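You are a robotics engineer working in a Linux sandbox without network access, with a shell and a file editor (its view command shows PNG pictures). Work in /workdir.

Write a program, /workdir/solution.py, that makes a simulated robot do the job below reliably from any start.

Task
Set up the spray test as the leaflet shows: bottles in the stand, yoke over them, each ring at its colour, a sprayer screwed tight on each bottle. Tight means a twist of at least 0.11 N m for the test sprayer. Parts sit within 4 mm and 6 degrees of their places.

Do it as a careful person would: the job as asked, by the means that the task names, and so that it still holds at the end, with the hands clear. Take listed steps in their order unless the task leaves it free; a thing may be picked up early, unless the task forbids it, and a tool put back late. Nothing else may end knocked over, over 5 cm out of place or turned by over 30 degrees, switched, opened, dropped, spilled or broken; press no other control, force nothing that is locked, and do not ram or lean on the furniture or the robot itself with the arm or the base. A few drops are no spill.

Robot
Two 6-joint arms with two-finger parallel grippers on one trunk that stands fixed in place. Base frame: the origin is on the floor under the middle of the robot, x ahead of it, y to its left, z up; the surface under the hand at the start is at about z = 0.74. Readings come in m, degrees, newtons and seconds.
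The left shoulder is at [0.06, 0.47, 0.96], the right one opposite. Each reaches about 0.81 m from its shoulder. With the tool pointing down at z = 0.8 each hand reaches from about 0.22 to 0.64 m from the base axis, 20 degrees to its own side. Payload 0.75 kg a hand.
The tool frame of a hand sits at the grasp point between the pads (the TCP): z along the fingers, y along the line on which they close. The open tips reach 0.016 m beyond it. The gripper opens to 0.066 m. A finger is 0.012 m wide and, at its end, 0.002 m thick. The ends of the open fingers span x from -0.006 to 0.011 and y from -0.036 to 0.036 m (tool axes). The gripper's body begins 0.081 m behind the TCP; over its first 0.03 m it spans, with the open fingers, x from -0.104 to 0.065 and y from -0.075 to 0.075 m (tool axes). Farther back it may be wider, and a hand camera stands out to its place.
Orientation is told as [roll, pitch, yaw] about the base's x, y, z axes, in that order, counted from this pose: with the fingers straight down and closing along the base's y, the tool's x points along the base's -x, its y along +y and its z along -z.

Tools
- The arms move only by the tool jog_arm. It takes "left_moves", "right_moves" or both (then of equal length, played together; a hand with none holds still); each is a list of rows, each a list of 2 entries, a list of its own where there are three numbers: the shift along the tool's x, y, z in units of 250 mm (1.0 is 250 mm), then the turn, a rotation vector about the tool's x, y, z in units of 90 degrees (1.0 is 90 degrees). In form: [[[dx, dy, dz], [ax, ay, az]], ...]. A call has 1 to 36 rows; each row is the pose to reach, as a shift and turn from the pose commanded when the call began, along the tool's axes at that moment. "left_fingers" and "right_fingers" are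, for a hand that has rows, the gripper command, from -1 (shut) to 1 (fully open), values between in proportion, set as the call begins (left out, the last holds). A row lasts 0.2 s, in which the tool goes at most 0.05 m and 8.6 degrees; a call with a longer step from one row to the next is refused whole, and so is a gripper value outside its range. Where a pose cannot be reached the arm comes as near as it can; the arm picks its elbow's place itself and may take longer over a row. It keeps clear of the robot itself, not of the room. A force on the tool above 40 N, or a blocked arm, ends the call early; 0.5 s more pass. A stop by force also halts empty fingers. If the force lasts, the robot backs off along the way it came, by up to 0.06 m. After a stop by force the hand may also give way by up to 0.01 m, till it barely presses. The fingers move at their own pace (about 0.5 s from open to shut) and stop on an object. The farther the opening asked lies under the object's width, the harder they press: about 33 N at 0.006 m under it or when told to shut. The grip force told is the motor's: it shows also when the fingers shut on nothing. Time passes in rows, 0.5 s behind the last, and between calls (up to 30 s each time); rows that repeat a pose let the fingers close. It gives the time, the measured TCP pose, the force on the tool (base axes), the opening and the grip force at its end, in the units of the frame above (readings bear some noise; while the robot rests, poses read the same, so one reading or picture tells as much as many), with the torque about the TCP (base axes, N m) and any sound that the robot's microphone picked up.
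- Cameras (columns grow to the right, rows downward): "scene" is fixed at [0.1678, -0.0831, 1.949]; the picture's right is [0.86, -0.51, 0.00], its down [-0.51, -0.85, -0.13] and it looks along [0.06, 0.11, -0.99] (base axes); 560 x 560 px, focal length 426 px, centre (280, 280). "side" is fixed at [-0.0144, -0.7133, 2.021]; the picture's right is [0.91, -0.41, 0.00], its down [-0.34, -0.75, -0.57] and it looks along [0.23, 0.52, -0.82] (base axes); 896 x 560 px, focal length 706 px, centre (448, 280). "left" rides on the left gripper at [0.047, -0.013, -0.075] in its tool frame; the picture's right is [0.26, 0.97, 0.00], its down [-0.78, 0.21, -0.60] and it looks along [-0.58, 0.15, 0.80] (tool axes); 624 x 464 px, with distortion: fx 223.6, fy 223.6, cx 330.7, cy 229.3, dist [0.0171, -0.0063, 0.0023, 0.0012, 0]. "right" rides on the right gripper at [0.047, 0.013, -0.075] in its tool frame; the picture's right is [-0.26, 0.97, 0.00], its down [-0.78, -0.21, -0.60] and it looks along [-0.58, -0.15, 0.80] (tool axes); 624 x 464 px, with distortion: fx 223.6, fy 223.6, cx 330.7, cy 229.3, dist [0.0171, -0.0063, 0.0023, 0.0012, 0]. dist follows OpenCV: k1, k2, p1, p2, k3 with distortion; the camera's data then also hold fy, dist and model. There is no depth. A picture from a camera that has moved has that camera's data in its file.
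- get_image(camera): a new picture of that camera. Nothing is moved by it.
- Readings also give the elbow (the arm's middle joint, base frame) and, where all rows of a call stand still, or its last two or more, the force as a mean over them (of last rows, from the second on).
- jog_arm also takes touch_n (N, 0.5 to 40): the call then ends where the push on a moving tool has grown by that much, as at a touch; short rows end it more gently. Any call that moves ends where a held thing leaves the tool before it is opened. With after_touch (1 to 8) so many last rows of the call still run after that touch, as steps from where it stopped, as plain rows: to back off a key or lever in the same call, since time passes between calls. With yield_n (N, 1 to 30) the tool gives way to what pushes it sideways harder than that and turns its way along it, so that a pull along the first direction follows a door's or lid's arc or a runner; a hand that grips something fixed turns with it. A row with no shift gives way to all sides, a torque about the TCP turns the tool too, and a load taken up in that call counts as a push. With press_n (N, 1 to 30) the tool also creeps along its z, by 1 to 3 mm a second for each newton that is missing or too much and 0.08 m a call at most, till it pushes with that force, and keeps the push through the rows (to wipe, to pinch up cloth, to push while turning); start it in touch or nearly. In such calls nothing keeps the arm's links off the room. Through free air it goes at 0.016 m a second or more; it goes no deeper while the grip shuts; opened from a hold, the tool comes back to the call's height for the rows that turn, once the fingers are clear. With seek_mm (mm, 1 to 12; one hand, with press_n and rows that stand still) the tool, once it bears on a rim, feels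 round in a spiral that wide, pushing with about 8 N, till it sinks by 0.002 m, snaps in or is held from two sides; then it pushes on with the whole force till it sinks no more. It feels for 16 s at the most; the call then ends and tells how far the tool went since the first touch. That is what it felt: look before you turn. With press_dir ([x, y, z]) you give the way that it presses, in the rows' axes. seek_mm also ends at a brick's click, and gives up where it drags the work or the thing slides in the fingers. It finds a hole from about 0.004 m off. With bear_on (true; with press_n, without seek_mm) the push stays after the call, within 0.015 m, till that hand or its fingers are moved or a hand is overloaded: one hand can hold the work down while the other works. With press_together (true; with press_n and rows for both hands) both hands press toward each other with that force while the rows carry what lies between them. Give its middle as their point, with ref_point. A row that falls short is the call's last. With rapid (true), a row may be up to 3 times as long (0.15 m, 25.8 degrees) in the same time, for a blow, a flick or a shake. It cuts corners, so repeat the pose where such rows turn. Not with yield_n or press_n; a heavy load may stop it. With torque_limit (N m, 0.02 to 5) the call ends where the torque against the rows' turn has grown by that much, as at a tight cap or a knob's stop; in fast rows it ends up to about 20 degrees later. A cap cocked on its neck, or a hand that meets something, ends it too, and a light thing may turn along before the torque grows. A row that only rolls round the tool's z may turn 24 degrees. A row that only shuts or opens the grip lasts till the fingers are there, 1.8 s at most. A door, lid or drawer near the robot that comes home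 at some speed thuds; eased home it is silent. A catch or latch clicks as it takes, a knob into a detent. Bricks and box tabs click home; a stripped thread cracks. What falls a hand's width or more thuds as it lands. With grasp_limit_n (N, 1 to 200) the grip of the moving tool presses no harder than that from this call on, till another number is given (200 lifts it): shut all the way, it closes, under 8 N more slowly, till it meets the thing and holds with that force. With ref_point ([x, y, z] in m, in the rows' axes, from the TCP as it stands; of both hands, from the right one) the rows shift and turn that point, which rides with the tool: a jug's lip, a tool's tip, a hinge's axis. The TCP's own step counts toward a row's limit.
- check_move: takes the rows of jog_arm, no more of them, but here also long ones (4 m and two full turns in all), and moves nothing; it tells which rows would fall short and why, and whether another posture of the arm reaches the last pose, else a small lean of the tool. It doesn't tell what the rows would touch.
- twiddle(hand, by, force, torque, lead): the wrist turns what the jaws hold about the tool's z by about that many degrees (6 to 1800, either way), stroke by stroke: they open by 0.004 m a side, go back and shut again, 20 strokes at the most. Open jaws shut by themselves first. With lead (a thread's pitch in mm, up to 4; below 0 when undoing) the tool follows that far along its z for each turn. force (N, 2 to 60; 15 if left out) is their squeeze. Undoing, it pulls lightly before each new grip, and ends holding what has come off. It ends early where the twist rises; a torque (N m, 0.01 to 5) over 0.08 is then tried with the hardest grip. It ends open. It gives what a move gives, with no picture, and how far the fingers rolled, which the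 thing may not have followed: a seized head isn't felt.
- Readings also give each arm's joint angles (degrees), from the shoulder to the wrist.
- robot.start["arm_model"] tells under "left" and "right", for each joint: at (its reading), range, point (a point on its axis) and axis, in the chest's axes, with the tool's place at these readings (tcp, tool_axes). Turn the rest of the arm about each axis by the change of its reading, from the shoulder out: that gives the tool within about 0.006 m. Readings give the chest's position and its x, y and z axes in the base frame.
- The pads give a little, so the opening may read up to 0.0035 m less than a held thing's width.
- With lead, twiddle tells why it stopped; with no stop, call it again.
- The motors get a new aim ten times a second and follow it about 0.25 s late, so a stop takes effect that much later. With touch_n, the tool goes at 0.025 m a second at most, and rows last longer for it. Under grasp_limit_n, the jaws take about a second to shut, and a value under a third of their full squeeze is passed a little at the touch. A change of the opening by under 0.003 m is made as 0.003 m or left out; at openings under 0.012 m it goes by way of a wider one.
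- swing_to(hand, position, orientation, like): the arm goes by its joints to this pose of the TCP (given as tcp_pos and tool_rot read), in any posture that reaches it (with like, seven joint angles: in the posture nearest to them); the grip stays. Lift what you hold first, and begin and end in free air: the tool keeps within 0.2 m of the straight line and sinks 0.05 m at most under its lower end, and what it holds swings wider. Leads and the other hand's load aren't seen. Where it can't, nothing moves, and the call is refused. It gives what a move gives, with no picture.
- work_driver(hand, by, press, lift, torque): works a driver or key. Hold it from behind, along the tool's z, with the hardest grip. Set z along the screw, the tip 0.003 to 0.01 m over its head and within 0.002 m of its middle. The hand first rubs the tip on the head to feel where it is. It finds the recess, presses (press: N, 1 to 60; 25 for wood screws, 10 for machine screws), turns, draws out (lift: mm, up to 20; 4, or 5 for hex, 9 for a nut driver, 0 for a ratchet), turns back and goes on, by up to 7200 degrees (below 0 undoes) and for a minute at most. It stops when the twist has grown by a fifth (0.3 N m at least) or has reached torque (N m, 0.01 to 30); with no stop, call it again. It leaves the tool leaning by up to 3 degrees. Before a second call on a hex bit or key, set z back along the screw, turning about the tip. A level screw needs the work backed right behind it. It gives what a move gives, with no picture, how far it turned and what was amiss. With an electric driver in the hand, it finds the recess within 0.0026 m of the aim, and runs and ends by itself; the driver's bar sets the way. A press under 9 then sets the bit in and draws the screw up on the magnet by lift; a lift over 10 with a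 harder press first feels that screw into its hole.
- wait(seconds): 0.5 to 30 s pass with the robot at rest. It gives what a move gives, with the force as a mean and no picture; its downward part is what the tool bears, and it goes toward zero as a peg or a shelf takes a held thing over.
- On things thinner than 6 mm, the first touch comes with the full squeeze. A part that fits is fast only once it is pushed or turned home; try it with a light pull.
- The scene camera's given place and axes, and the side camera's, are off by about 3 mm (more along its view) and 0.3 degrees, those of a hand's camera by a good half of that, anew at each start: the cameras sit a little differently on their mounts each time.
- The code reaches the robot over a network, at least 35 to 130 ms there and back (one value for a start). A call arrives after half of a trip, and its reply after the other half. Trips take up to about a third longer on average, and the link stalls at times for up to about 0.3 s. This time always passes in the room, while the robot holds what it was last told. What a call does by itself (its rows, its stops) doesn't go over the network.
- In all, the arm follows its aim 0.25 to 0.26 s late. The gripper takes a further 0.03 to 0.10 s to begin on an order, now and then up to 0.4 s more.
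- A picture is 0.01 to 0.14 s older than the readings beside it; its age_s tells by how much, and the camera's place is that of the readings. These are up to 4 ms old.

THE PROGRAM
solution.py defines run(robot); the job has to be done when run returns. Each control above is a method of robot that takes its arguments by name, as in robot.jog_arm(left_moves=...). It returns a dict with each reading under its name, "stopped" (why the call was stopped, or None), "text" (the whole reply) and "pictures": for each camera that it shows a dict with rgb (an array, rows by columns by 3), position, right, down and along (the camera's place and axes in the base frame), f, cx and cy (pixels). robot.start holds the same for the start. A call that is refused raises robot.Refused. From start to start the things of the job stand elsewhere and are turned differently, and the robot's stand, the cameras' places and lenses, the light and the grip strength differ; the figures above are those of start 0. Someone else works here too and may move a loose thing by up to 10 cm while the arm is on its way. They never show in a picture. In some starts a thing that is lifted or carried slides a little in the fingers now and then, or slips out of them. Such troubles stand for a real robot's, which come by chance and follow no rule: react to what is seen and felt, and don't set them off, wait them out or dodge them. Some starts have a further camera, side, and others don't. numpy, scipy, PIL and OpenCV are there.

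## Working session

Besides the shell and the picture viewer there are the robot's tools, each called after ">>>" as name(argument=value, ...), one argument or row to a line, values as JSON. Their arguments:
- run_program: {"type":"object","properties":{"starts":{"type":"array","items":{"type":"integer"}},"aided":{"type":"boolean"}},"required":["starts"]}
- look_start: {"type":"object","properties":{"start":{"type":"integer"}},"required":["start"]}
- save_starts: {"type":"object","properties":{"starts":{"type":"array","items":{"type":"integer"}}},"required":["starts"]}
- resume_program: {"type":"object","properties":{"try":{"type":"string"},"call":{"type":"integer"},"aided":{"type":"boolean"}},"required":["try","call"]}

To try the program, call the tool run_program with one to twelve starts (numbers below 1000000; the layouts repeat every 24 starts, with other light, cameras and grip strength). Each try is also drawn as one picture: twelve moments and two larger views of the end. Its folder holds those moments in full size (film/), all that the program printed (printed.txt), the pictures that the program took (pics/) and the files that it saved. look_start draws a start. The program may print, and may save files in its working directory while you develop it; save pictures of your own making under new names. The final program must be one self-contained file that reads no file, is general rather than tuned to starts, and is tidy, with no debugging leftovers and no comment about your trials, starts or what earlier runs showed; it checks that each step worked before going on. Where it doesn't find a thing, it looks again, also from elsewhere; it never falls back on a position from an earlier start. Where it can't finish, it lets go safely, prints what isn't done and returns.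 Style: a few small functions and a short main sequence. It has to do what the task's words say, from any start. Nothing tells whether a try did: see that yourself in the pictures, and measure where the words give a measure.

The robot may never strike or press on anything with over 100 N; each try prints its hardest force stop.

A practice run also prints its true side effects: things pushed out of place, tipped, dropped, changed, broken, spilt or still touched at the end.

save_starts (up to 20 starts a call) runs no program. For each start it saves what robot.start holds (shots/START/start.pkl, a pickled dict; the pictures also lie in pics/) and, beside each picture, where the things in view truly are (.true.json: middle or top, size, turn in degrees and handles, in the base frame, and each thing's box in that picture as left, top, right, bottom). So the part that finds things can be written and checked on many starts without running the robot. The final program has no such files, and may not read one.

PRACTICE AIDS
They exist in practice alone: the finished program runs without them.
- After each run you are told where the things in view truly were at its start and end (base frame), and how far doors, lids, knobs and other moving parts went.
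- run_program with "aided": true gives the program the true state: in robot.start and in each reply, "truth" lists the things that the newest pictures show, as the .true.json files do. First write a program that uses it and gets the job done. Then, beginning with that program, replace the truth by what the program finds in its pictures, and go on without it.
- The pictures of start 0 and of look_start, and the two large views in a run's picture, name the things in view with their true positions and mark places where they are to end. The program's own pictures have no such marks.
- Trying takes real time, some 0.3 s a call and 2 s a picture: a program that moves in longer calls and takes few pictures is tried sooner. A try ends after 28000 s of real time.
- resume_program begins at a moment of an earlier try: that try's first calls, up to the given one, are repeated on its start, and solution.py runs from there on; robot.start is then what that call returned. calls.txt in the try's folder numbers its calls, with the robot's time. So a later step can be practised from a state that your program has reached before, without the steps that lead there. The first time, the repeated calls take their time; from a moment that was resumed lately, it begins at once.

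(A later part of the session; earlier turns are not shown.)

```bash
cd /workdir; cat src/c_vision.py
```

```text
from b_shapes import *


# ---------------------------------------------------------------- pictures

# Bounds on log(red / green), log(green / blue) and log brightness, each counted from the table top's.
COLOURS = {'purple': ((-0.12, -3, -3), (0.12, -0.42, 1)), 'blue': ((-2, -3, -3), (-0.13, -0.36, 1)),
           'green': ((-3, -0.05, -3), (-0.22, 2, 1)), 'red': ((0.18, -0.4, -3), (3, 0.2, 1)),
           'yellow': ((-0.15, 0.2, -3), (0.22, 3, 1)), 'pale': ((-0.11, -0.18, -0.7), (-0.015, -0.05, 1)),
           'white': ((-0.13, -0.36, -0.7), (-0.03, -0.14, 1)), 'grey': ((-0.17, -0.32, -0.5), (-0.06, -0.15, 0.15)),
           'dark': ((-0.17, -0.32, -3), (-0.03, -0.1, -0.42))}
DULL = ('pale', 'white', 'grey', 'dark')


class Thing:
    def __init__(self, name, shape, place=None):
        self.name, self.shape, self.pose, self.share = name, shape, place, 0.0

    def points(self):
        return carry(self.pose, self.shape.points)

    def middle(self):
        return carry(self.pose, self.shape.middle)


def cast(faces, points):
    """For points in a camera's frame, the share of the way to each at which the first face is met."""
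    faces = faces[np.linalg.det(faces) < -1e-16]
    if not len(faces):
        return np.full(len(points), np.inf)
    a, b, c = (points.astype(np.float32) @ rows.T for rows in inv(faces).transpose(2, 0, 1).astype(np.float32))
    return 1 / np.where(np.minimum(np.minimum(a, b), c) >= 0, a + b + c, 0).max(1).clip(1e-9)


def camera_pose(picture):
    axes = np.transpose([picture[k] for k in ('right', 'down', 'along')])
    return pose(picture['position'], Rotation.from_matrix(axes).as_matrix())


class View:
    """A picture, the place it was taken from, and the parts of the robot that stand in it."""

    def __init__(self, picture, place, table=None):
        self.pose, self.screens = place, []
        self.f, self.centre = picture['f'], np.array([picture['cx'], picture['cy']]) - 0.5
        self.rgb = picture['rgb']
        self.size = np.array(self.rgb.shape[1::-1])
        if picture.get('dist') is not None:
            K = np.array([[self.f, 0, self.centre[0]], [0, self.f, self.centre[1]], [0, 0, 1]])
            maps = cv2.initUndistortRectifyMap(K, np.array(picture['dist']), None, K, self.size, cv2.CV_32FC2)
            self.rgb = cv2.remap(self.rgb, *maps, cv2.INTER_CUBIC, borderMode=cv2.BORDER_REPLICATE)
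        soft = cv2.GaussianBlur(self.rgb.astype(np.float32), (0, 0), 0.65)
        lab = cv2.cvtColor(soft / 255, cv2.COLOR_RGB2Lab) * np.float32([1, 1.5, 1.5])
        gx, gy = (cv2.Scharr(lab, -1, *d, scale=1 / 32) for d in ((1, 0), (0, 1)))
        self.tensor = np.dstack([(gx * gx).sum(2), (gx * gy).sum(2), (gy * gy).sum(2)])
        r, g, b = np.log(soft[::2, ::2] + 6).transpose(2, 0, 1)
        self.tint = np.dstack([r - g, g - b, (r + g + b) / 3])
        self.table = self.table_tint() if table is None else table
        self.depths = {}

    def table_tint(self):
        x, y = grid(np.arange(0.25, 0.7, 0.01), np.arange(-0.5, 0.5, 0.01))
        pixels = self.pixels(self.local(np.c_[x, y, TABLE + 0 * x]))
        tint = self.tint[tuple((pixels[self.inside(pixels)] / 2).astype(int).T[::-1])]
        warm = (tint[:, 1] > np.percentile(tint[:, 1], 90) - 0.06) & (tint[:, 2] > np.percentile(tint[:, 2], 90) - 0.5)
        return np.median(tint[warm], 0)

    def local(self, points):
        return carry(inv(self.pose), points)

    def pixels(self, local):
        return local[..., :2] * (self.f / np.maximum(local[..., 2:], 1e-4)) + self.centre

    def rays(self, pixels):
        return np.c_[(pixels - self.centre) / self.f, np.ones(len(pixels))]

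    def inside(self, pixels, border=5):
        return np.all((pixels > border) & (pixels < self.size - 1 - border), -1)

    def hidden(self, points, things, slack=0.003):
        """Which points lie behind one of these things or a part of the robot."""
        local = self.local(points)
        distance = norm(local, axis=1)
        hidden = np.zeros(len(points), bool)
        for thing in [*self.screens, *things]:
            M = inv(self.pose) @ thing.pose
            middle, radius = carry(M, thing.shape.middle), thing.shape.radius
            near = ~hidden & (norm(np.cross(local, middle), axis=1) < radius * distance) & (norm(middle) - radius < distance)
            if near.any():
                hidden[near] = cast(carry(M, thing.shape.faces), local[near]) < 1 - slack / distance[near]
        return hidden

    def depth(self, thing):
        """Window of the half-size picture that a thing takes up, and its depth there."""
        M = inv(self.pose) @ thing.pose
        if id(thing) not in self.depths or np.abs(self.depths[id(thing)][0] - M).max() > 1e-3:
            depth = np.full(self.tint.shape[:2], np.inf, np.float32)
            for faces in (carry(M, faces) for faces in thing.shape.solids):
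                pixels = self.pixels(faces.reshape(-1, 3)) / 2
                (u0, v0), (u1, v1) = np.clip([pixels.min(0), pixels.max(0) + 2], 0, depth.shape[::-1]).astype(int)
                if faces[..., 2].max() > 0 and u1 > u0 and v1 > v0:
                    v, u = grid(np.arange(v0, v1), np.arange(u0, u1))
                    depth[v, u] = np.minimum(depth[v, u], cast(faces, self.rays(np.c_[u, v] * 2.0)))
            u, v, w, h = cv2.boundingRect((depth < 10).astype(np.uint8))
            self.depths[id(thing)] = M, np.s_[v:v + h, u:u + w], depth[v:v + h, u:u + w].copy()
        return self.depths[id(thing)][1:]

    def evidence(self, colours, known):
        """Maps of how far each pixel speaks for each colour, leaving aside what the known things explain, and of their depth."""
        maps = []
        for colour in colours:
            low, high = np.array(COLOURS[colour]) + self.table
            margin = np.minimum(self.tint - low, high - self.tint) / ([0.02, 0.03, 0.15] if colour in DULL else [0.05, 0.1, 0.2])
            maps.append(margin.min(2).clip(-0.6, 1).astype(np.float32))
        nearest = np.full(self.tint.shape[:2], np.inf, np.float32)
        for thing in [*self.screens, *known]:
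            window, depth = self.depth(thing)
            nearest[window] = np.minimum(nearest[window], depth)
            for colour, values in zip(colours, maps):
                if colour in DULL or colour in thing.shape.palette or thing.shape is LEAFLET:
                    values[window][depth < 10] = values[window][depth < 10].clip(None, 0.2)
        return np.array(maps), nearest

    def edges(self, thing, others, most=350, framed=True):
        """Points and directions of the thing's edges that can be seen from here, in its own frame."""
        p, along, first, second, sharp = thing.shape.edges.transpose(1, 0, 2)
        sight = carry(inv(thing.pose), self.pose[:3, 3]) - p
        first, second = (first * sight).sum(1) > 0, (second * sight).sum(1) > 0
        k = np.flatnonzero((first != second) | (first & (sharp[:, 0] > 0)))[:3 * most]
        k = k[np.abs((unit(sight[k]) * along[k]).sum(1)) < 0.97]
        k = k[self.inside(self.pixels(self.local(carry(thing.pose, p[k]))))] if framed else k
        k = k[~self.hidden(carry(thing.pose, p[k]), [thing, *others])][:most]
        return p[k], along[k]

    def across(self, place, points, along):
        """Pixels of edge points, the direction across each edge, and how a shift in the room moves it that way."""
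        local = self.local(carry(place, points))
        pixels = self.pixels(local)
        d = unit(self.pixels(self.local(carry(place, points + 1e-4 * along))) - pixels)
        n = np.c_[-d[:, 1], d[:, 0]]
        z = local[:, 2:].clip(1e-3)
        return pixels, n, (np.c_[n, -(n * local[:, :2] / z).sum(1)] * self.f / z) @ self.pose[:3, :3].T

    def match(self, pixels, n, reach):
        """How far along n the likeliest edge of the picture lies from each pixel, and how clear it is (0 to 1)."""
        s = np.arange(-np.ceil(2.5 * reach + 1), np.ceil(2.5 * reach + 1) + 0.1, 0.5)
        samples = (pixels[:, None] + s[:, None] * n[:, None]).astype(np.float32)
        xx, xy, yy = cv2.remap(self.tensor, samples, None, cv2.INTER_CUBIC).transpose(2, 0, 1)
        square = (xx * n[:, :1] ** 2 + 2 * xy * n[:, :1] * n[:, 1:] + yy * n[:, 1:] ** 2).clip(0)
        g = np.sqrt(square)
        clear = (g - np.sqrt((xx + yy - square).clip(0)) - 0.3).clip(0)
        clear = (clear / (clear + 1.5))[:, 1:-1] * (g[:, 1:-1] >= np.maximum(g[:, :-2], g[:, 2:]))
        i, k = np.arange(len(n)), (clear * np.exp(-0.5 * (s[1:-1] / reach) ** 2)).argmax(1)
        a, b, c = g[i, k], g[i, k + 1], g[i, k + 2]
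        return s[k + 1] + 0.25 * (a - c) / np.minimum(a - 2 * b + c, -1e-6) * (clear[i, k] > 0), clear[i, k]

    def pull(self, place, edges, reach):
        """How a thing's pose would have to change to fit the picture: Jacobian, misses and weights."""
        pixels, n, lever = self.across(place, *edges)
        return np.c_[lever, np.cross(edges[0] @ place[:3, :3].T, lever)], *self.match(pixels, n, reach)


# ---------------------------------------------------------------- fitting shapes to pictures

def spread(mm, degrees):
    """Uncertainty of a pose: mm along and degrees about three axes, each one number or three."""
    return np.r_[np.broadcast_to(mm, 3) / 1000, rad(np.broadcast_to(degrees, 3))]


FREE = spread(30, 30)
STANDING = spread((30, 30, 0.3), (0.2, 0.2, 30))


class Fit:
    """Moves a thing till its edges lie on those in the views, keeping within doubt (told in a frame) of where it was."""

    def __init__(self, thing, views, others, doubt=FREE, frame=None, reaches=(4, 3, 2, 1.5, 1, 1)):
        start, root = thing.pose, np.eye(6)
        if frame is not None:
            root[:3, 3:] = np.cross(np.eye(3), start[:3, 3] - frame[:3, 3])
            root = np.kron(np.eye(2), frame[:3, :3].T) @ root
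        prior = root.T / doubt ** 2 @ root
        self.share, self.count, self.information = 0.0, 0, np.zeros((6, 6))
        for k, reach in enumerate(reaches):
            if k % 2 == 0:
                seen = [(view, edges) for view in views for edges in [view.edges(thing, others)] if len(edges[0]) > 8]
            if not seen:
                return
            J, miss, clear = (np.concatenate(a) for a in zip(*(view.pull(thing.pose, edges, reach) for view, edges in seen)))
            step, offset = np.zeros(6), gap(start, thing.pose)
            for _ in range(4):
                weighted = J.T * clear / 4 / (1 + ((miss - J @ step) / reach) ** 2) ** 2
                step = np.linalg.solve(weighted @ J + prior, weighted @ miss - prior @ offset)
            thing.pose = nudge(thing.pose, step)
        self.share, self.count = np.mean((clear > 0.2) & (np.abs(miss - J @ step) < 0.9)), len(miss)
        self.information = weighted @ J


class Search:
    """Finds a shape in several views by its colours."""

    def __init__(self, shape, views, known):
        self.shape, self.views, self.known = shape, views, known
        self.maps = [view.evidence(shape.palette, known) for view in views]

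    def votes(self, points, colours):
        """Sum over the views of what speaks for these colours at these points, and the number of views that see each."""
        total, count = np.zeros((2, *points.shape[:-1]), np.float32)
        for view, (maps, nearest) in zip(self.views, self.maps):
            M = np.float32(np.array([[view.f / 2, 0, view.centre[0] / 2 + 0.5], [0, view.f / 2, view.centre[1] / 2 + 0.5], [0, 0, 1]])
                           @ inv(view.pose)[:3])
            u, v, z = (M[:, :3] @ np.float32(points).reshape(-1, 3).T + M[:, 3:]).reshape(3, *total.shape)
            z = np.maximum(z, 1e-3)
            u, v, (h, w) = u / z, v / z, nearest.shape
            seen = (u > 0) & (u < w) & (v > 0) & (v < h)
            index = (v.astype(np.int32) * w + u.astype(np.int32)) * seen
            seen &= z < nearest.take(index) + 0.004
            total += maps.take(index + colours * (h * w)) * seen
            count += seen
        return total, count

    def score(self, poses):
        points, colours = self.shape.probes
        batches = np.array_split(poses, len(poses) // 2000 + 1)
        return np.concatenate([self.votes(carry(M, points), colours)[0].mean(1) for M in batches])

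    def agreement(self, place):
        """Mean evidence for the shape at this place (-0.6 to 1), and from how many views it is seen on average."""
        total, count = self.votes(carry(place, self.shape.probes[0]), self.shape.probes[1])
        return total.sum() / max(count.sum(), 1), count.mean()

    def climb(self, poses, doubt, keep=5):
        """The best few of these poses, each improved by ever smaller random steps."""
        points, best = self.shape.probes[0], []
        ranked = poses[np.argsort(-self.score(poses))[:300]]
        while len(ranked) and len(best) < keep:
            best.append(ranked[0] @ pose(self.shape.middle))
            ranked = ranked[norm(carry(ranked, points) - carry(ranked[0], points), axis=2).mean(1) > 0.4 * self.shape.radius]
        best = np.array(best)
        for size in np.geomspace(1, 0.12, 9):
            steps = rng.normal(0, size, (len(best), 70, 6)) * doubt
            steps[:, 0] = 0
            tries = nudge(np.repeat(best, 70, 0), steps.reshape(-1, 6))
            scores = self.score(tries @ pose(-self.shape.middle)).reshape(-1, 70)
            best = tries[scores.argmax(1) + 70 * np.arange(len(best))]
        return best @ pose(-self.shape.middle)

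    def best(self, poses, doubt, frame=None):
        """The one of these poses that fits best by edges and colours once it is fitted, as a thing."""
        found = []
        for place in poses:
            thing = Thing('', self.shape, place)
            thing.share = Fit(thing, self.views, self.known, doubt, frame, (5, 4, 3, 2, 1.5, 1)).share
            found.append((thing, thing.share + 0.3 * self.agreement(thing.pose)[0]))
        return max(found, key=lambda row: row[1])[0]


class OutlineSearch(Search):
    """Finds a large shape by its edges, too; from the typical pose it shows about the same ones."""

    def __init__(self, shape, views, known, typical):
        super().__init__(shape, views, known)
        self.fields = []
        for view in views:
            xx, xy, yy = view.tensor.transpose(2, 0, 1)
            field = cv2.GaussianBlur(np.dstack([xx - yy, 2 * xy]) / (xx + yy + 9)[..., None], (0, 0), 1.8)
            self.fields.append((field.view(np.complex64)[..., 0], *view.edges(Thing('', shape, typical), [], 110, False)))

    def score(self, poses):
        total = 0.15 * super().score(poses)
        for view, (field, points, along) in zip(self.views, self.fields):
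            for batch in np.array_split(np.arange(len(poses)), len(poses) // 2000 + 1):
                a, b = (view.pixels(view.local(carry(poses[batch], p))) for p in (points, points + 0.001 * along))
                u, v = np.moveaxis(np.clip(a + 0.5, 0, view.size - 1).astype(int), 2, 0)
                total[batch] -= ((field[v, u] * (unit(b - a) @ [1, -1j]) ** 2).real * view.inside(a)).sum(1) / 110
        return total
```

```bash
cd /workdir; cat src/d_arm.py
```

```text
from c_vision import *


# ---------------------------------------------------------------- arms

OPEN = 0.066
ARM_DOUBT = np.r_[rad([0.8, 0.8, 0.8, 2, 2, 2]), spread(10, (0.5, 0.5, 1)), spread(1.8, 0.2)]


def hand_balls():
    """Balls (x, y, z, radius) that cover one finger, counted from its inner face, and those that cover the rest of the hand."""
    layers = ((14, -4, 9, 0, 3), (10, -5, 9, 0.3, 4.5), (5, -7, 10, 0.8, 7), (-2, -9, 11, 1.5, 10), (-12, -13, 14, 2.3, 15),
              (-25, -18, 18, 3.4, 22), (-42, -25, 24, 5, 28), (-62, -32, 32, 6, 29))
    finger = [(x, y0 + r, z, r) for z, x0, x1, y0, y1 in layers for r in [(y1 - y0) / 2]
              for x in np.linspace(x0 + r, x1 - r, max(2, int((x1 - x0) / (1.6 * r))))]
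    body = [(x, y, -93, 19) for y in np.linspace(-60, 60, 7) for x in (-14, 12)]
    body += [(x, side * y, z, r) for x, y, z, r in ((50, 13, -83, 15), (48, 8, -105, 20), (-80, 12, -118, 22), (-97, 12, -120, 22))
             for side in (1, -1)]
    body += [(-22, 0, -112, 24), (5, 0, -118, 26), (0, 0, -145, 28), (-55, 0, -122, 20)]
    return np.array(finger) / 1000, np.array(body) / 1000


FINGER_BALLS, BODY_BALLS = hand_balls()


def gripper_balls(width):
    finger = FINGER_BALLS + [0, width / 2, 0, 0]
    return np.concatenate([BODY_BALLS, finger, finger * [1, -1, 1, 1]])


class Arm:
    """One arm. Poses are true ones: errors holds what its joints, its base and its camera are off by."""

    def __init__(self, robot, side):
        self.robot, self.side = robot, side
        self.flip = np.diag([1.0, -1 if side == 'left' else 1, 1, 1])
        self.errors, self.bias = np.zeros(18), np.zeros((2, 6))
        self.read(robot.start)
        self.mount = inv(self.nominal(self.q)) @ camera_pose(robot.start['pictures'][side])
        self.goal, self.aim, self.sure = self.q, self.nominal(self.q), False
        self.load = self.grasp = None

    def nominal(self, q):
        return self.flip @ chain(q)[6] @ self.flip

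    def base(self, errors=None):
        return nudge(pose(), (self.errors if errors is None else errors)[6:12])

    def frames(self, q, errors=None):
        errors = self.errors if errors is None else errors
        return self.base(errors) @ self.flip @ chain(q + errors[:6]) @ self.flip

    def tool(self, q=None):
        return self.frames(self.q if q is None else q)[6]

    def camera(self, q, errors=None):
        return self.frames(q, errors)[6] @ nudge(self.mount, (self.errors if errors is None else errors)[12:])

    def solve(self, M):
        """Joint readings at which the tool has this pose; NaN where there are none."""
        q = posture(self.flip @ inv(self.base()) @ M @ self.flip) - self.errors[:6]
        return np.where(np.all((q > LIMITS[:, 0]) & (q < LIMITS[:, 1]), -1, keepdims=True), q, np.nan)

    def body(self, q, width):
        """The arm as things that hide others in a picture."""
        F = self.frames(q)
        fingers = [Thing('finger', FINGER, F[6] @ np.diag([1.0, s, 1, 1]) @ shift(y=width / 2)) for s in (1, -1)]
        return fingers + [Thing('palm', PALM, F[6]), Thing('upper arm', LIMB, F[1] @ turn(1, CROOK)),
                          Thing('forearm', LIMB, F[2] @ turn(1, np.pi / 2))]

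    def track(self, M):
        """Refines the joint readings, which are told coarsely, with the tool pose as read."""
        F, weights = chain(self.q), np.array([10, 10, 10, 1, 1, 1])
        axes = F[np.arange(6), :3, AXES]
        J = np.c_[np.cross(axes, F[6, :3, 3] - F[:6, :3, 3]), axes] * weights
        self.q = self.q + np.linalg.solve(J @ J.T + 0.5 * np.eye(6), J @ (gap(F[6], self.flip @ M @ self.flip) * weights))

    def read(self, reply):
        value = {key[len(self.side) + 1:]: v for key, v in reply.items() if key.startswith(self.side + '_')}
        self.q, self.width, self.force = rad(np.delete(value['joint angles'], 2)), value['gripper_width'], np.array(value['ft_force'])
        self.track(pose(value['tcp_pos'], Rotation.from_euler('xyz', value['tool_rot'], degrees=True).as_matrix()) @ DOWN)
        if getattr(self, 'load', None):
            self.load.pose = self.tool() @ inv(self.grasp)

    def command(self, q, way=0.0):
        """What to ask of the joints so that they come to q while turning the given ways (-1 to 1)."""
        middle, half = friction_band(q)
        return q - middle + way * half - (self.bias[0] * (1 + way) + self.bias[1] * (1 - way)) / 2

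    def anchor(self):
        """Commands the present pose outright, so that the shifts of later calls count from a known one."""
        q = self.command(np.clip(self.q, *LIMITS.T))
        M = self.nominal(q)
        try:
            self.read(self.robot.swing_to(hand=self.side, position=M[:3, 3].tolist(), like=np.insert(deg(q), 2, 0).tolist(),
                                          orientation=Rotation.from_matrix((M @ DOWN)[:3, :3]).as_euler('xyz', degrees=True).tolist()))
            self.aim, self.sure, self.goal = M, True, self.q
        except self.robot.Refused:
            pass

    def send(self, commands, **options):
        poses, last = [], self.aim
        for M in self.nominal(np.array(commands)):
            step = gap(last, M)
            n = int(max(norm(step[:3]) / 0.048, norm(step[3:]) / rad(8.4))) + 1
            poses, last = poses + [nudge(last, step * k / n) for k in range(1, n + 1)], M
        for i in range(0, len(poses), 36):
            rows = gap(pose(), inv(self.aim) @ poses[i:i + 36]).reshape(-1, 2, 3) / [[0.25], [np.pi / 2]]
            reply = self.robot.jog_arm(**{self.side + '_moves': rows.tolist()}, **options)
            self.read(reply)
            self.aim = poses[i:i + 36][-1]
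            if reply['stopped'] or 'out of reach' in reply['text']:
                self.aim, self.goal, self.sure = self.nominal(self.command(self.q)), self.q, False
                raise Setback(f'the {self.side} arm was stopped: {reply["stopped"] or "out of reach"}')

    def pace(self, path, speed):
        """Joint angles along a path, one set for each row, slowing down toward its end."""
        path = np.array([self.goal, *path])
        q = np.concatenate([np.linspace(a, b, 12, endpoint=False) for a, b in zip(path, path[1:])] + [path[-1:]])
        M = self.nominal(q)
        steps = gap(M[:-1], M[1:])
        s = np.r_[0, np.cumsum(np.maximum(norm(steps[:, :3], axis=1), norm(steps[:, 3:], axis=1) * 0.3) + 1e-9)]
        ways = unit(np.diff(path, axis=0))
        marks, step = [s[-1]], 0.0012
        while marks[-1] > step:
            marks.append(marks[-1] - step)
            step = min(step * 1.7, speed)
        corners = s[12:-1:12][(ways[1:] * ways[:-1]).sum(1) < 0.9]
        return np.transpose([np.interp(np.union1d(marks, corners), s, column) for column in q.T])

    def follow(self, path, speed=0.04, learn=0.6):
        """Goes along a path of joint angles, making up for sag and friction."""
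        commands, last, way = [], self.q, np.zeros(6)
        for q in self.pace(path, speed):
            way, last = np.clip(way + (q - last) / rad(0.08), -1, 1), q
            commands.append(self.command(q, way))
        self.goal = last
        self.send(commands + [commands[-1], self.command(last)])
        miss = np.clip(self.q - last, -rad(0.5), rad(0.5))
        self.bias += learn * miss * np.maximum([way, -way], 0)

    def line(self, target, speed=0.015, learn=0.6):
        """Moves the tool straight to a pose."""
        start = self.tool(self.goal)
        step = gap(start, target)
        n = int(max(norm(step[:3]) / 0.012, norm(step[3:]) / 0.08)) + 1
        path = self.solve(nudge(start, step * np.linspace(0, 1, n + 1)[1:, None]))
        if np.isnan(path).any():
            raise Setback(f'the {self.side} arm cannot go straight there')
        self.follow(path, speed, learn)

    def miss(self):
        """Shift and turn that the tool is off its goal."""
        return gap(self.tool(self.goal), self.tool())

    def grip(self, width):
        self.send([self.command(self.goal)] * 3, **{self.side + '_fingers': float(np.clip(2 * width / OPEN - 1, -1, 1))})


# ---------------------------------------------------------------- keeping clear

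class Room:
    """Distances from an arm to the things on the table, the table itself, the robot and its other arm."""

    def __init__(self, arm, clouds, other):
        self.arm, self.cloud = arm, np.concatenate(clouds)
        self.tree = cKDTree(self.cloud, balanced_tree=False, compact_nodes=False)
        self.top = self.cloud[:, 2].max()
        self.other = cKDTree(np.concatenate([thing.points() for thing in other]))

    def distance(self, points):
        """From points to the things and the table; all that is beyond 0.08 m counts as that."""
        distance = np.minimum(points[..., 2] - TABLE, 0.08)
        low = (points[..., 2] < self.top + 0.08) & (distance > 0)
        distance[low] = np.minimum(distance[low], self.tree.query(points[low], distance_upper_bound=0.08)[0])
        return distance

    def clearance(self, q, balls):
        """For each set of joint angles, the least room around the forearm and the balls that ride with the tool."""
        F = self.arm.frames(q)
        elbow, wrist = F[2, :, None, :3, 3], F[4, :, None, :3, 3]
        hand = carry(F[6], balls[:, :3])
        centres = np.concatenate([hand, elbow + (wrist - elbow) * np.linspace(0.2, 1.06, 7)[:, None]], 1)
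        radii = np.r_[balls[:, 3], [0.047] * 7]
        x, y, z = np.moveaxis(carry(self.arm.flip @ inv(self.arm.base()), centres), -1, 0)
        platform = np.hypot((x - 0.177).clip(0), (z - 0.83).clip(0)) - 0.006
        trunk = np.hypot((np.hypot(x - SHOULDER[0], y - SHOULDER[1]) - 0.09).clip(0), (z - 1.02).clip(0))
        room = (np.minimum(np.minimum(platform, trunk), self.distance(centres)) - radii).min(1)
        for a, b, radius in ((elbow, wrist, 0.018), (F[1, :, None, :3, 3], elbow, 0.04)):
            t = (((hand - a) * (b - a)).sum(2, keepdims=True) / 0.09).clip(0, 1)
            room = np.minimum(room, 10 * (norm(hand - a - t * (b - a), axis=2) - balls[:, 3] - radius).min(1))
        return np.minimum(room, self.other.query(centres[:, ::4], distance_upper_bound=0.2)[0].min(1) - 0.09)

    def route(self, target, balls, margin=0.018):
        """Joint angles to pass through on a short, clear way to the target; None where there is none."""
        arm, ends = self.arm, np.array([self.arm.goal, target])
        weights = np.array([0.5, 0.5, 0.4, 0.2, 0.2, 0.12])
        near = self.clearance(ends, balls) - 0.002

        def free(a, b):
            q = np.linspace(a, b, int(np.abs((b - a) * weights).sum() / 0.012) + 2)
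            allowed = (near + 0.15 * norm((q[:, None] - ends) * weights, axis=2)).min(1).clip(None, margin)
            return np.all(self.clearance(q, balls) > allowed)

        if free(*ends):
            return [target]
        up, back = grid([0, 0.03, 0.07, 0.12, 0.2], [0, 0.04, 0.1])
        raised = np.concatenate([arm.solve(shift(z=up) @ M @ shift(z=-back))[1:] for M in arm.tool(ends)])
        between = ends[0] + (ends[1] - ends[0]) * rng.random((90, 1))
        between += rng.normal(0, 1, (90, 6)) * np.linspace(0.05, 0.6, 90)[:, None] - np.outer(rng.random(90), [0, 0.6, 0, 0, 0, 0])
        nodes = np.concatenate([raised[~np.isnan(raised[:, 0])], np.clip(between, *LIMITS.T)])
        nodes = np.concatenate([ends, nodes[self.clearance(nodes, balls) > min(margin, near.min() + 0.004)]])
        costs, checked = norm((nodes[:, None] - nodes) * weights, axis=2) + 0.02, set()
        for _ in range(400):
            path, before = [1], dijkstra(costs, indices=0, return_predecessors=True)[1]
            if before[1] < 0:
                return None
            while path[0]:
                path.insert(0, before[path[0]])
            for edge in zip(path, path[1:]):
                if edge not in checked and not free(*nodes[list(edge)]):
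                    costs[edge] = costs[edge[::-1]] = np.inf
                    break
                checked.add(edge)
            else:
                return nodes[path[1:]]
```

```bash
cd /workdir; cat src/e_cell.py src/f_find.py
```

```text
from d_arm import *


# ---------------------------------------------------------------- what is known of the table

PARKED = rad([-65, -20, 105, 0, 92, 0])
EASY = rad([20, 15, 85, 0, 85, 0])
SIGHT = turn(0, rad(-25))  # brings the middle of a hand camera's free field onto its axis


class Cell:
    """The robot, the things as last seen, and the pictures taken since anything was moved."""

    def __init__(self, robot):
        self.robot = robot
        self.arms = [Arm(robot, 'left'), Arm(robot, 'right')]
        self.fixed = {name: camera_pose(p) for name, p in robot.start['pictures'].items() if name not in ('left', 'right')}
        self.tints, self.views, self.fixtures, self.parts = {}, [], [], []
        self.stand = self.leaflet = None
        x, y = grid(np.arange(0.18, 0.9, 0.015), np.arange(-0.7, 0.7, 0.015))
        self.unseen = [np.c_[x, y, np.where(x < 0.56, 0.925, 1.01)]]

    def things(self, but=()):
        return [thing for thing in self.fixtures + self.parts if thing not in but and thing.pose is not None]

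    def over_table(self, points, margin):
        x, y, _ = np.moveaxis(points - self.stand.pose[:3, 3], -1, 0)
        return (x > margin - 0.19) & (x < 0.48 - margin) & (np.abs(y) < 0.6 - margin)

    def room(self, arm, but=(), alone=False):
        """The room around an arm, but for some things; alone, the other arm counts as parked."""
        other = self.arms[arm is self.arms[0]]
        clouds = [thing.points() for thing in self.things([arm.load, *but])]
        return Room(arm, clouds + self.unseen, other.body(PARKED if alone else other.q, OPEN))

    def picture(self, camera):
        """A new view from a fixed camera, given by its name, or from an arm's."""
        name = getattr(camera, 'side', camera)
        picture = self.robot.get_image(camera=name)['pictures'][name]
        if name != camera:
            camera.track(camera_pose(picture) @ inv(camera.mount))
        view = View(picture, self.fixed[name] if name == camera else camera.camera(camera.q), self.tints.get(name))
        view.camera, view.q, view.postures = camera, getattr(camera, 'q', None), [(arm.q, arm.width) for arm in self.arms]
        self.views = self.views[-35:] + [self.screen(view)]
        return view

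    def screen(self, view):
        """Tells a view where the robot stood in it."""
        bodies = [arm.body(*state) for arm, state in zip(self.arms, view.postures)]
        view.screens, view.depths = [Thing('platform', PLATFORM, pose()), *bodies[0], *bodies[1]], {}
        return view

    def go(self, arm, q):
        """Takes an arm to these joint angles by a clear way; the other one makes room first."""
        other = self.arms[arm is self.arms[0]]
        if np.abs(other.goal - PARKED).max() > 0.1 and np.abs(q - PARKED).max() > 0.1:
            self.go(other, PARKED)
        if not arm.sure:
            arm.anchor()
        path = self.room(arm).route(q, carried_balls(arm))
        if path is None:
            raise Setback(f'no clear way for the {arm.side} arm')
        arm.follow(path, 0.028 if arm.load else 0.042)

    def overview(self):
        """Parks both arms and takes a picture with each fixed camera."""
        for arm in self.arms:
            if np.abs(arm.goal - PARKED).max() > 0.1:
                self.go(arm, PARKED)
        return [self.picture(name) for name in self.fixed]


def thinned(shape):
    return shape.points[np.unique(np.floor(shape.points / 0.012) @ [1, 1e3, 1e6], return_index=True)[1]]


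def carried_balls(arm):
    balls = gripper_balls(arm.width)
    if arm.load is None:
        return balls
    points = thinned(arm.load.shape)
    return np.r_[balls, np.c_[carry(inv(arm.grasp), points), np.full(len(points), 0.004)]]


def viewpoints(cell, arm, target, near, far, steep=(35, 88), n=1500):
    """Joint angles at which the arm's camera sees the target from between near and far, and the camera's places."""
    azimuth, roll = rng.uniform(-np.pi, np.pi, (2, n))
    cameras = (pose(target) @ turn(2, azimuth) @ turn(1, np.pi / 2 + rad(rng.uniform(*steep, n)))
               @ shift(z=-rng.uniform(near, far, n)) @ turn(2, roll) @ SIGHT)
    q = arm.solve(cameras @ inv(arm.mount))
    keep = np.flatnonzero(~np.isnan(q[:, 0]) & (np.abs(q[:, 3]) < 2) & (q[:, 4] < 1.9) & (q[:, 2] > 0.6))[:250]
    keep = keep[cell.room(arm).clearance(q[keep], gripper_balls(OPEN)) > 0.025] if len(keep) else keep
    return q[keep], cameras[keep, :3, 3]


def travel(a, b):
    return norm((a - b) * [1, 1, 0.8, 0.5, 0.5, 0.4], axis=-1)


def tour(cell, arm, stops):
    """Takes a picture at each of these joint angles, the nearest first."""
    views, stops = [], list(stops)
    while stops:
        try:
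            cell.go(arm, stops.pop(np.argmin(travel(np.array(stops), arm.goal))))
            views.append(cell.picture(arm))
        except Setback:
            pass
    return views


def find_upright(shape, views, known, middle, x, y, yaw):
    """Finds a large thing that stands on the table within x, y (m) and yaw (degrees) of the middle pose."""
    x, y, yaw = grid(np.arange(-x, x, 0.01), np.arange(-y, y, 0.01), rad(np.arange(-yaw, yaw + 1, 4)))
    search = OutlineSearch(shape, views, known, middle)
    return search.best(search.climb(middle @ shift(x, y) @ turn(2, yaw), spread((5, 5, 0), (0, 0, 2))), STANDING)


def find_fixtures(cell):
    """Finds the stand, the rack beside it and the leaflet with the fixed cameras. The stand then counts as exactly known."""
    views = cell.overview()
    cell.stand = find_upright(STAND, views, [], shift(0.43, 0, TABLE), 0.2, 0.3, 12)
    if cell.stand.share < 0.35:
        raise Setback('the stand is not to be seen')
    rack = Thing('rack', RACK, cell.stand.pose @ shift(0.03, -0.305))
    for name, view in zip(cell.fixed, views):
        seen = Thing('stand', STAND, cell.stand.pose)
        Fit(seen, [view], [rack], spread((10, 10, 2), (0.1, 0.1, 0.5)), reaches=(6, 5, 4, 3, 2, 1.5, 1, 1))
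        view.pose = cell.fixed[name] = cell.stand.pose @ inv(seen.pose) @ view.pose
        cell.tints[name] = view.table
    cell.fixtures = [cell.stand, rack]
    cell.leaflet = find_upright(LEAFLET, views, cell.fixtures, cell.stand.pose @ shift(0.29), 0.12, 0.25, 28)
    if cell.leaflet.share > 0.35:
        cell.fixtures.append(cell.leaflet)
        cell.unseen[0][:, 2] = 0.925


def stand_sighting(cell, view, rough):
    """The stand's pose in the camera's frame and a square root of what that view tells of it."""
    seen, others = Thing('stand', STAND, cell.stand.pose), cell.things([cell.stand])
    if rough:
        turns = np.c_[np.zeros((600, 3)), rng.normal(0, rad(3), (600, 3))]
        poses = nudge(view.pose, turns) @ inv(view.pose) @ seen.pose
        search = OutlineSearch(STAND, [view], [], seen.pose)
        seen = search.best(search.climb(poses, spread(3, 1), 2), spread(12, 3))
    fit = Fit(seen, [view], others, spread(8, 2) if rough else spread(3, 0.6), reaches=(4, 3, 2, 1.5, 1, 1) if rough else (1.5, 1, 1))
    values, vectors = np.linalg.eigh(fit.information)
    return inv(view.pose) @ seen.pose, (vectors * np.sqrt(values.clip(0))).T * (fit.share > 0.45), fit.share


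def adjust(cell, arm, views, rough):
    """Sets the arm's errors so that all its views show the stand in one place. Gives the number of views that agree."""
    sightings, roots, shares = (np.array(a) for a in zip(*(stand_sighting(cell, view, rough) for view in views)))
    q = np.array([view.q for view in views])

    def misses(errors):
        return np.einsum('kij,kj->ki', roots, gap(cell.stand.pose, arm.camera(q, errors) @ sightings))

    for scale in (300, 30, 10, 4, 3, 3):
        miss = misses(arm.errors)
        weights = 1 / np.sqrt(1 + (miss ** 2).sum(1, keepdims=True) / scale ** 2)
        J = np.array([((misses(arm.errors + step * 1e-3) - miss) * weights).ravel() * 1e3 for step in np.diag(ARM_DOUBT)])
        arm.errors = arm.errors - ARM_DOUBT * np.linalg.solve(J @ J.T + np.eye(18), J @ (miss * weights).ravel() + arm.errors / ARM_DOUBT)
    for view in views:
        cell.screen(view).pose = arm.camera(view.q)
    note(arm.side, 'shares', shares, 'misses', norm(misses(arm.errors), axis=1))
    return np.sum((shares > 0.45) & (norm(misses(arm.errors), axis=1) < 5))


def calibrate(cell, arm):
    """Looks at the stand from many postures and learns where the hand truly is."""
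    views = []
    for count in (9, 5, 5):
        q, _ = viewpoints(cell, arm, carry(cell.stand.pose, [0, 0, 0.034]), 0.22, 0.36, n=5000)
        stops = [view.q for view in views] or [q[0]]
        while len(stops) < len(views) + count:
            stops.append(q[travel(q[:, None], np.array(stops)).min(1).argmax()])
        views += tour(cell, arm, stops[len(views):])
        cell.tints[arm.side] = np.median([view.table for view in views], 0)
        for view in views:
            view.table = cell.tints[arm.side]
        adjust(cell, arm, views, True)
        if adjust(cell, arm, views, False) >= 7:
            return
    raise Setback(f'the {arm.side} camera does not find the stand')


def sweep(cell, arm, targets, near=0.22, far=0.32):
    """Takes a picture of each of these points, each from as far as may be from where the pictures so far were taken."""
    stops, places = [], [view.pose[:3, 3] for view in cell.views] + [np.zeros(3)]
    for target in targets:
        q, cameras = viewpoints(cell, arm, target, near, far)
        if len(q):
            k = (norm(cameras[:, None] - places, axis=2).min(1).clip(0, 0.2) - 0.06 * travel(q, EASY)).argmax()
            stops, places = stops + [q[k]], places + [cameras[k]]
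    return tour(cell, arm, stops)


def table_spots(cell, arm):
    """Points that cover the part of the table on an arm's side."""
    x, y = grid([0.28, 0.42, 0.56], np.array([0.22, 0.48]) * -arm.flip[1, 1])
    return np.c_[x, y + cell.stand.pose[1, 3] / 2, np.full(6, TABLE + 0.03)]
from e_cell import *


# ---------------------------------------------------------------- finding the parts

SIDEWAYS = turn(0, np.pi / 2)
RESTS = {BOTTLE: [pose(), SIDEWAYS], SPRAYER: [pose(), SIDEWAYS, inv(SIDEWAYS)]}
SURE = 0.55  # share of a part's edges that has to be found


def anchors(cell, search, colour):
    """The points over the table that have this colour of the shape's in most views, with their scores."""
    found = [np.zeros((0, 3))]
    for view, (maps, _) in zip(search.views, search.maps):
        rays = view.rays(np.argwhere(maps[colour] > 0.4)[:, ::-1] * 2.0) @ view.pose[:3, :3].T
        rays = rays[rays[:, 2] < -0.1]
        rays, eye = rays / rays[:, 2:], view.pose[:3, 3]
        rays = rng.permutation(rays[cell.over_table(eye + rays * (TABLE + 0.03 - eye[2]), -0.04)])[:50]
        found.append((eye + rays[:, None] * (TABLE + np.arange(0.004, 0.19, 0.004) - eye[2])[:, None]).reshape(-1, 3))
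    points = np.concatenate(found)
    points = points[cell.over_table(points, -0.02)]
    total, seen = search.votes(points, colour)
    score, best = total / (seen + 2), []
    while len(best) < 12 and len(score) and score.max() > 0.2:
        best.append((score.max(), points[score.argmax()], colour))
        score[norm(points - best[-1][1], axis=1) < np.clip(0.5 * search.shape.radius, 0.02, 0.04)] = -1
    return best


def guesses(shape, anchor, colour, n, tilts):
    """Poses that bring some point of that colour to the anchor, tilted about so much from a way that the shape rests."""
    rests = np.array(RESTS.get(shape, [pose()]))
    M = turn(2, rng.uniform(-np.pi, np.pi, n)) @ rests[rng.integers(len(rests), size=n)]
    M = nudge(M, np.c_[np.zeros((n, 3)), rng.normal(size=(n, 3)) * rng.choice(tilts, (n, 1))])
    return pose(anchor) @ M @ pose(-rng.choice(shape.points[shape.colours == shape.palette[colour]], n))


def lowest(shape, poses):
    return (poses[..., 2, :3] @ shape.points[::7].T).min(-1) + poses[..., 2, 3]


def match_at(search, anchor, colour):
    """The best fit of a shape at an anchor. It is tried resting on the table, then at any height, then at any tilt."""
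    shape, found = search.shape, []
    for n, tilts, steps in ((800, [0], spread((5, 5, 0), (0, 0, 8))), (800, [0], spread(5, (0, 0, 8))), (4000, [0.15, 0.5, 2], spread(5, 8))):
        poses = guesses(shape, anchor, colour, n, tilts)
        if not steps[2]:
            poses[:, 2, 3] += TABLE - lowest(shape, poses)
        poses = poses[lowest(shape, poses) > TABLE - 0.008]
        if len(poses):
            found.append(search.best(search.climb(poses, steps, 3), FREE))
            if shape is BOTTLE:
                found.append(search.best(found[-1].pose @ turn(2, rad([-30, 30])), FREE))
        best = max(found, key=lambda thing: thing.share)
        if best.share > 0.66:
            break
    return best


def best_views(views, point, count):
    """The views that see a point nearest and from the most different directions."""
    views = [view for view in views if view.inside(view.pixels(view.local(point)), 20) and not view.hidden(point[None], [])[0]]
    sights, chosen = np.array([view.pose[:3, 3] - point for view in views]).reshape(-1, 3), []
    merit = np.array([view.f for view in views]) / norm(sights, axis=1).clip(0.25)
    for _ in range(min(count, len(views))):
        chosen.append(merit.argmax())
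        merit *= norm(unit(sights) - unit(sights[chosen[-1]]), axis=1).clip(0, 0.6) + 1e-3
        merit[chosen] = -1
    return [views[k] for k in chosen]


def discover(cell, part, barren):
    """Looks for a part all over the table in the present views. barren gathers the anchors that led to nothing."""
    shape, known = part.shape, cell.things()
    search = Search(shape, cell.views, known)
    keys = [k for k, colour in enumerate(shape.palette) if colour not in DULL] or [0]
    for _, anchor, colour in sorted((row for k in keys for row in anchors(cell, search, k)), key=lambda row: -row[0]):
        views = best_views(cell.views, anchor, 7)
        if len(barren) < 10 and len(views) > 1 and all(norm(anchor - point) > 0.012 for point in barren):
            near = Search(shape, views, known)
            thing = match_at(near, anchor, colour)
            agreement, seen = near.agreement(thing.pose)
            note(part.name, 'anchor', round(_, 2), anchor, 'share %.2f agreement %.2f views %.1f' % (thing.share, agreement, seen))
            if seen > 1.4 and agreement > 0.2 and thing.share > (0.4 if shape in RINGS.values() and agreement > 0.55 else SURE):
                part.pose, part.share = thing.pose, thing.share
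                return refine(cell, part, views)
            barren.append(anchor)


def refine(cell, part, views):
    """Fits a part anew; one that lies about flat on the table is taken to do so exactly."""
    others = cell.things([part])
    part.share = Fit(part, views, others, spread(4, 6), reaches=(2, 1.5, 1, 1)).share
    if part.shape in RINGS.values() and lean(part.pose) > np.pi / 2:
        part.pose = part.pose @ shift(z=0.01) @ turn(0, np.pi)
    if part.shape is not SPRAYER and lean(part.pose) < 0.004 / part.shape.radius and abs(part.pose[2, 3] - TABLE) < 0.004:
        part.pose = shift(*part.pose[:2, 3], TABLE) @ turn(2, heading(part.pose))
        part.share = Fit(part, views, others, STANDING, reaches=(1.5, 1)).share


def missing(cell):
    return [part for part in cell.parts if part.pose is None]


def discover_all(cell):
    barren = {}
    for part in missing(cell):
        discover(cell, part, barren.setdefault(part.shape, []))


def review(cell, views, parts):
    """Forgets the places of those parts that these views show not to be there. Gives those that they do show there."""
    there = []
    for part in [part for part in parts if part.pose is not None]:
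        near = [view for view in best_views(views, part.middle(), 4) if norm(view.pose[:3, 3] - part.middle()) < 0.42]
        seen, others = Thing('', part.shape, part.pose), cell.things([part])
        fit = Fit(seen, near, others, spread(0.6, 1), pose(part.middle()), (1.5, 1))
        if fit.count > 30:
            agreement, visible = Search(part.shape, near, others).agreement(part.pose)
            note('review', part.name, part.middle(), 'count %d share %.2f agreement %.2f visible %.2f' % (fit.count, fit.share, agreement, visible))
            if fit.share > 0.45:
                there.append(part)
            elif visible > 0.5 and (fit.share < 0.3 or agreement < 0):
                part.pose = None
    return there


def list_parts():
    return ([Thing('yoke', YOKE)] + [Thing('bottle', BOTTLE) for _ in LANES] + [Thing('sprayer', SPRAYER) for _ in LANES]
            + [Thing(f'{colour} ring', shape) for colour, shape in RINGS.items()])
```

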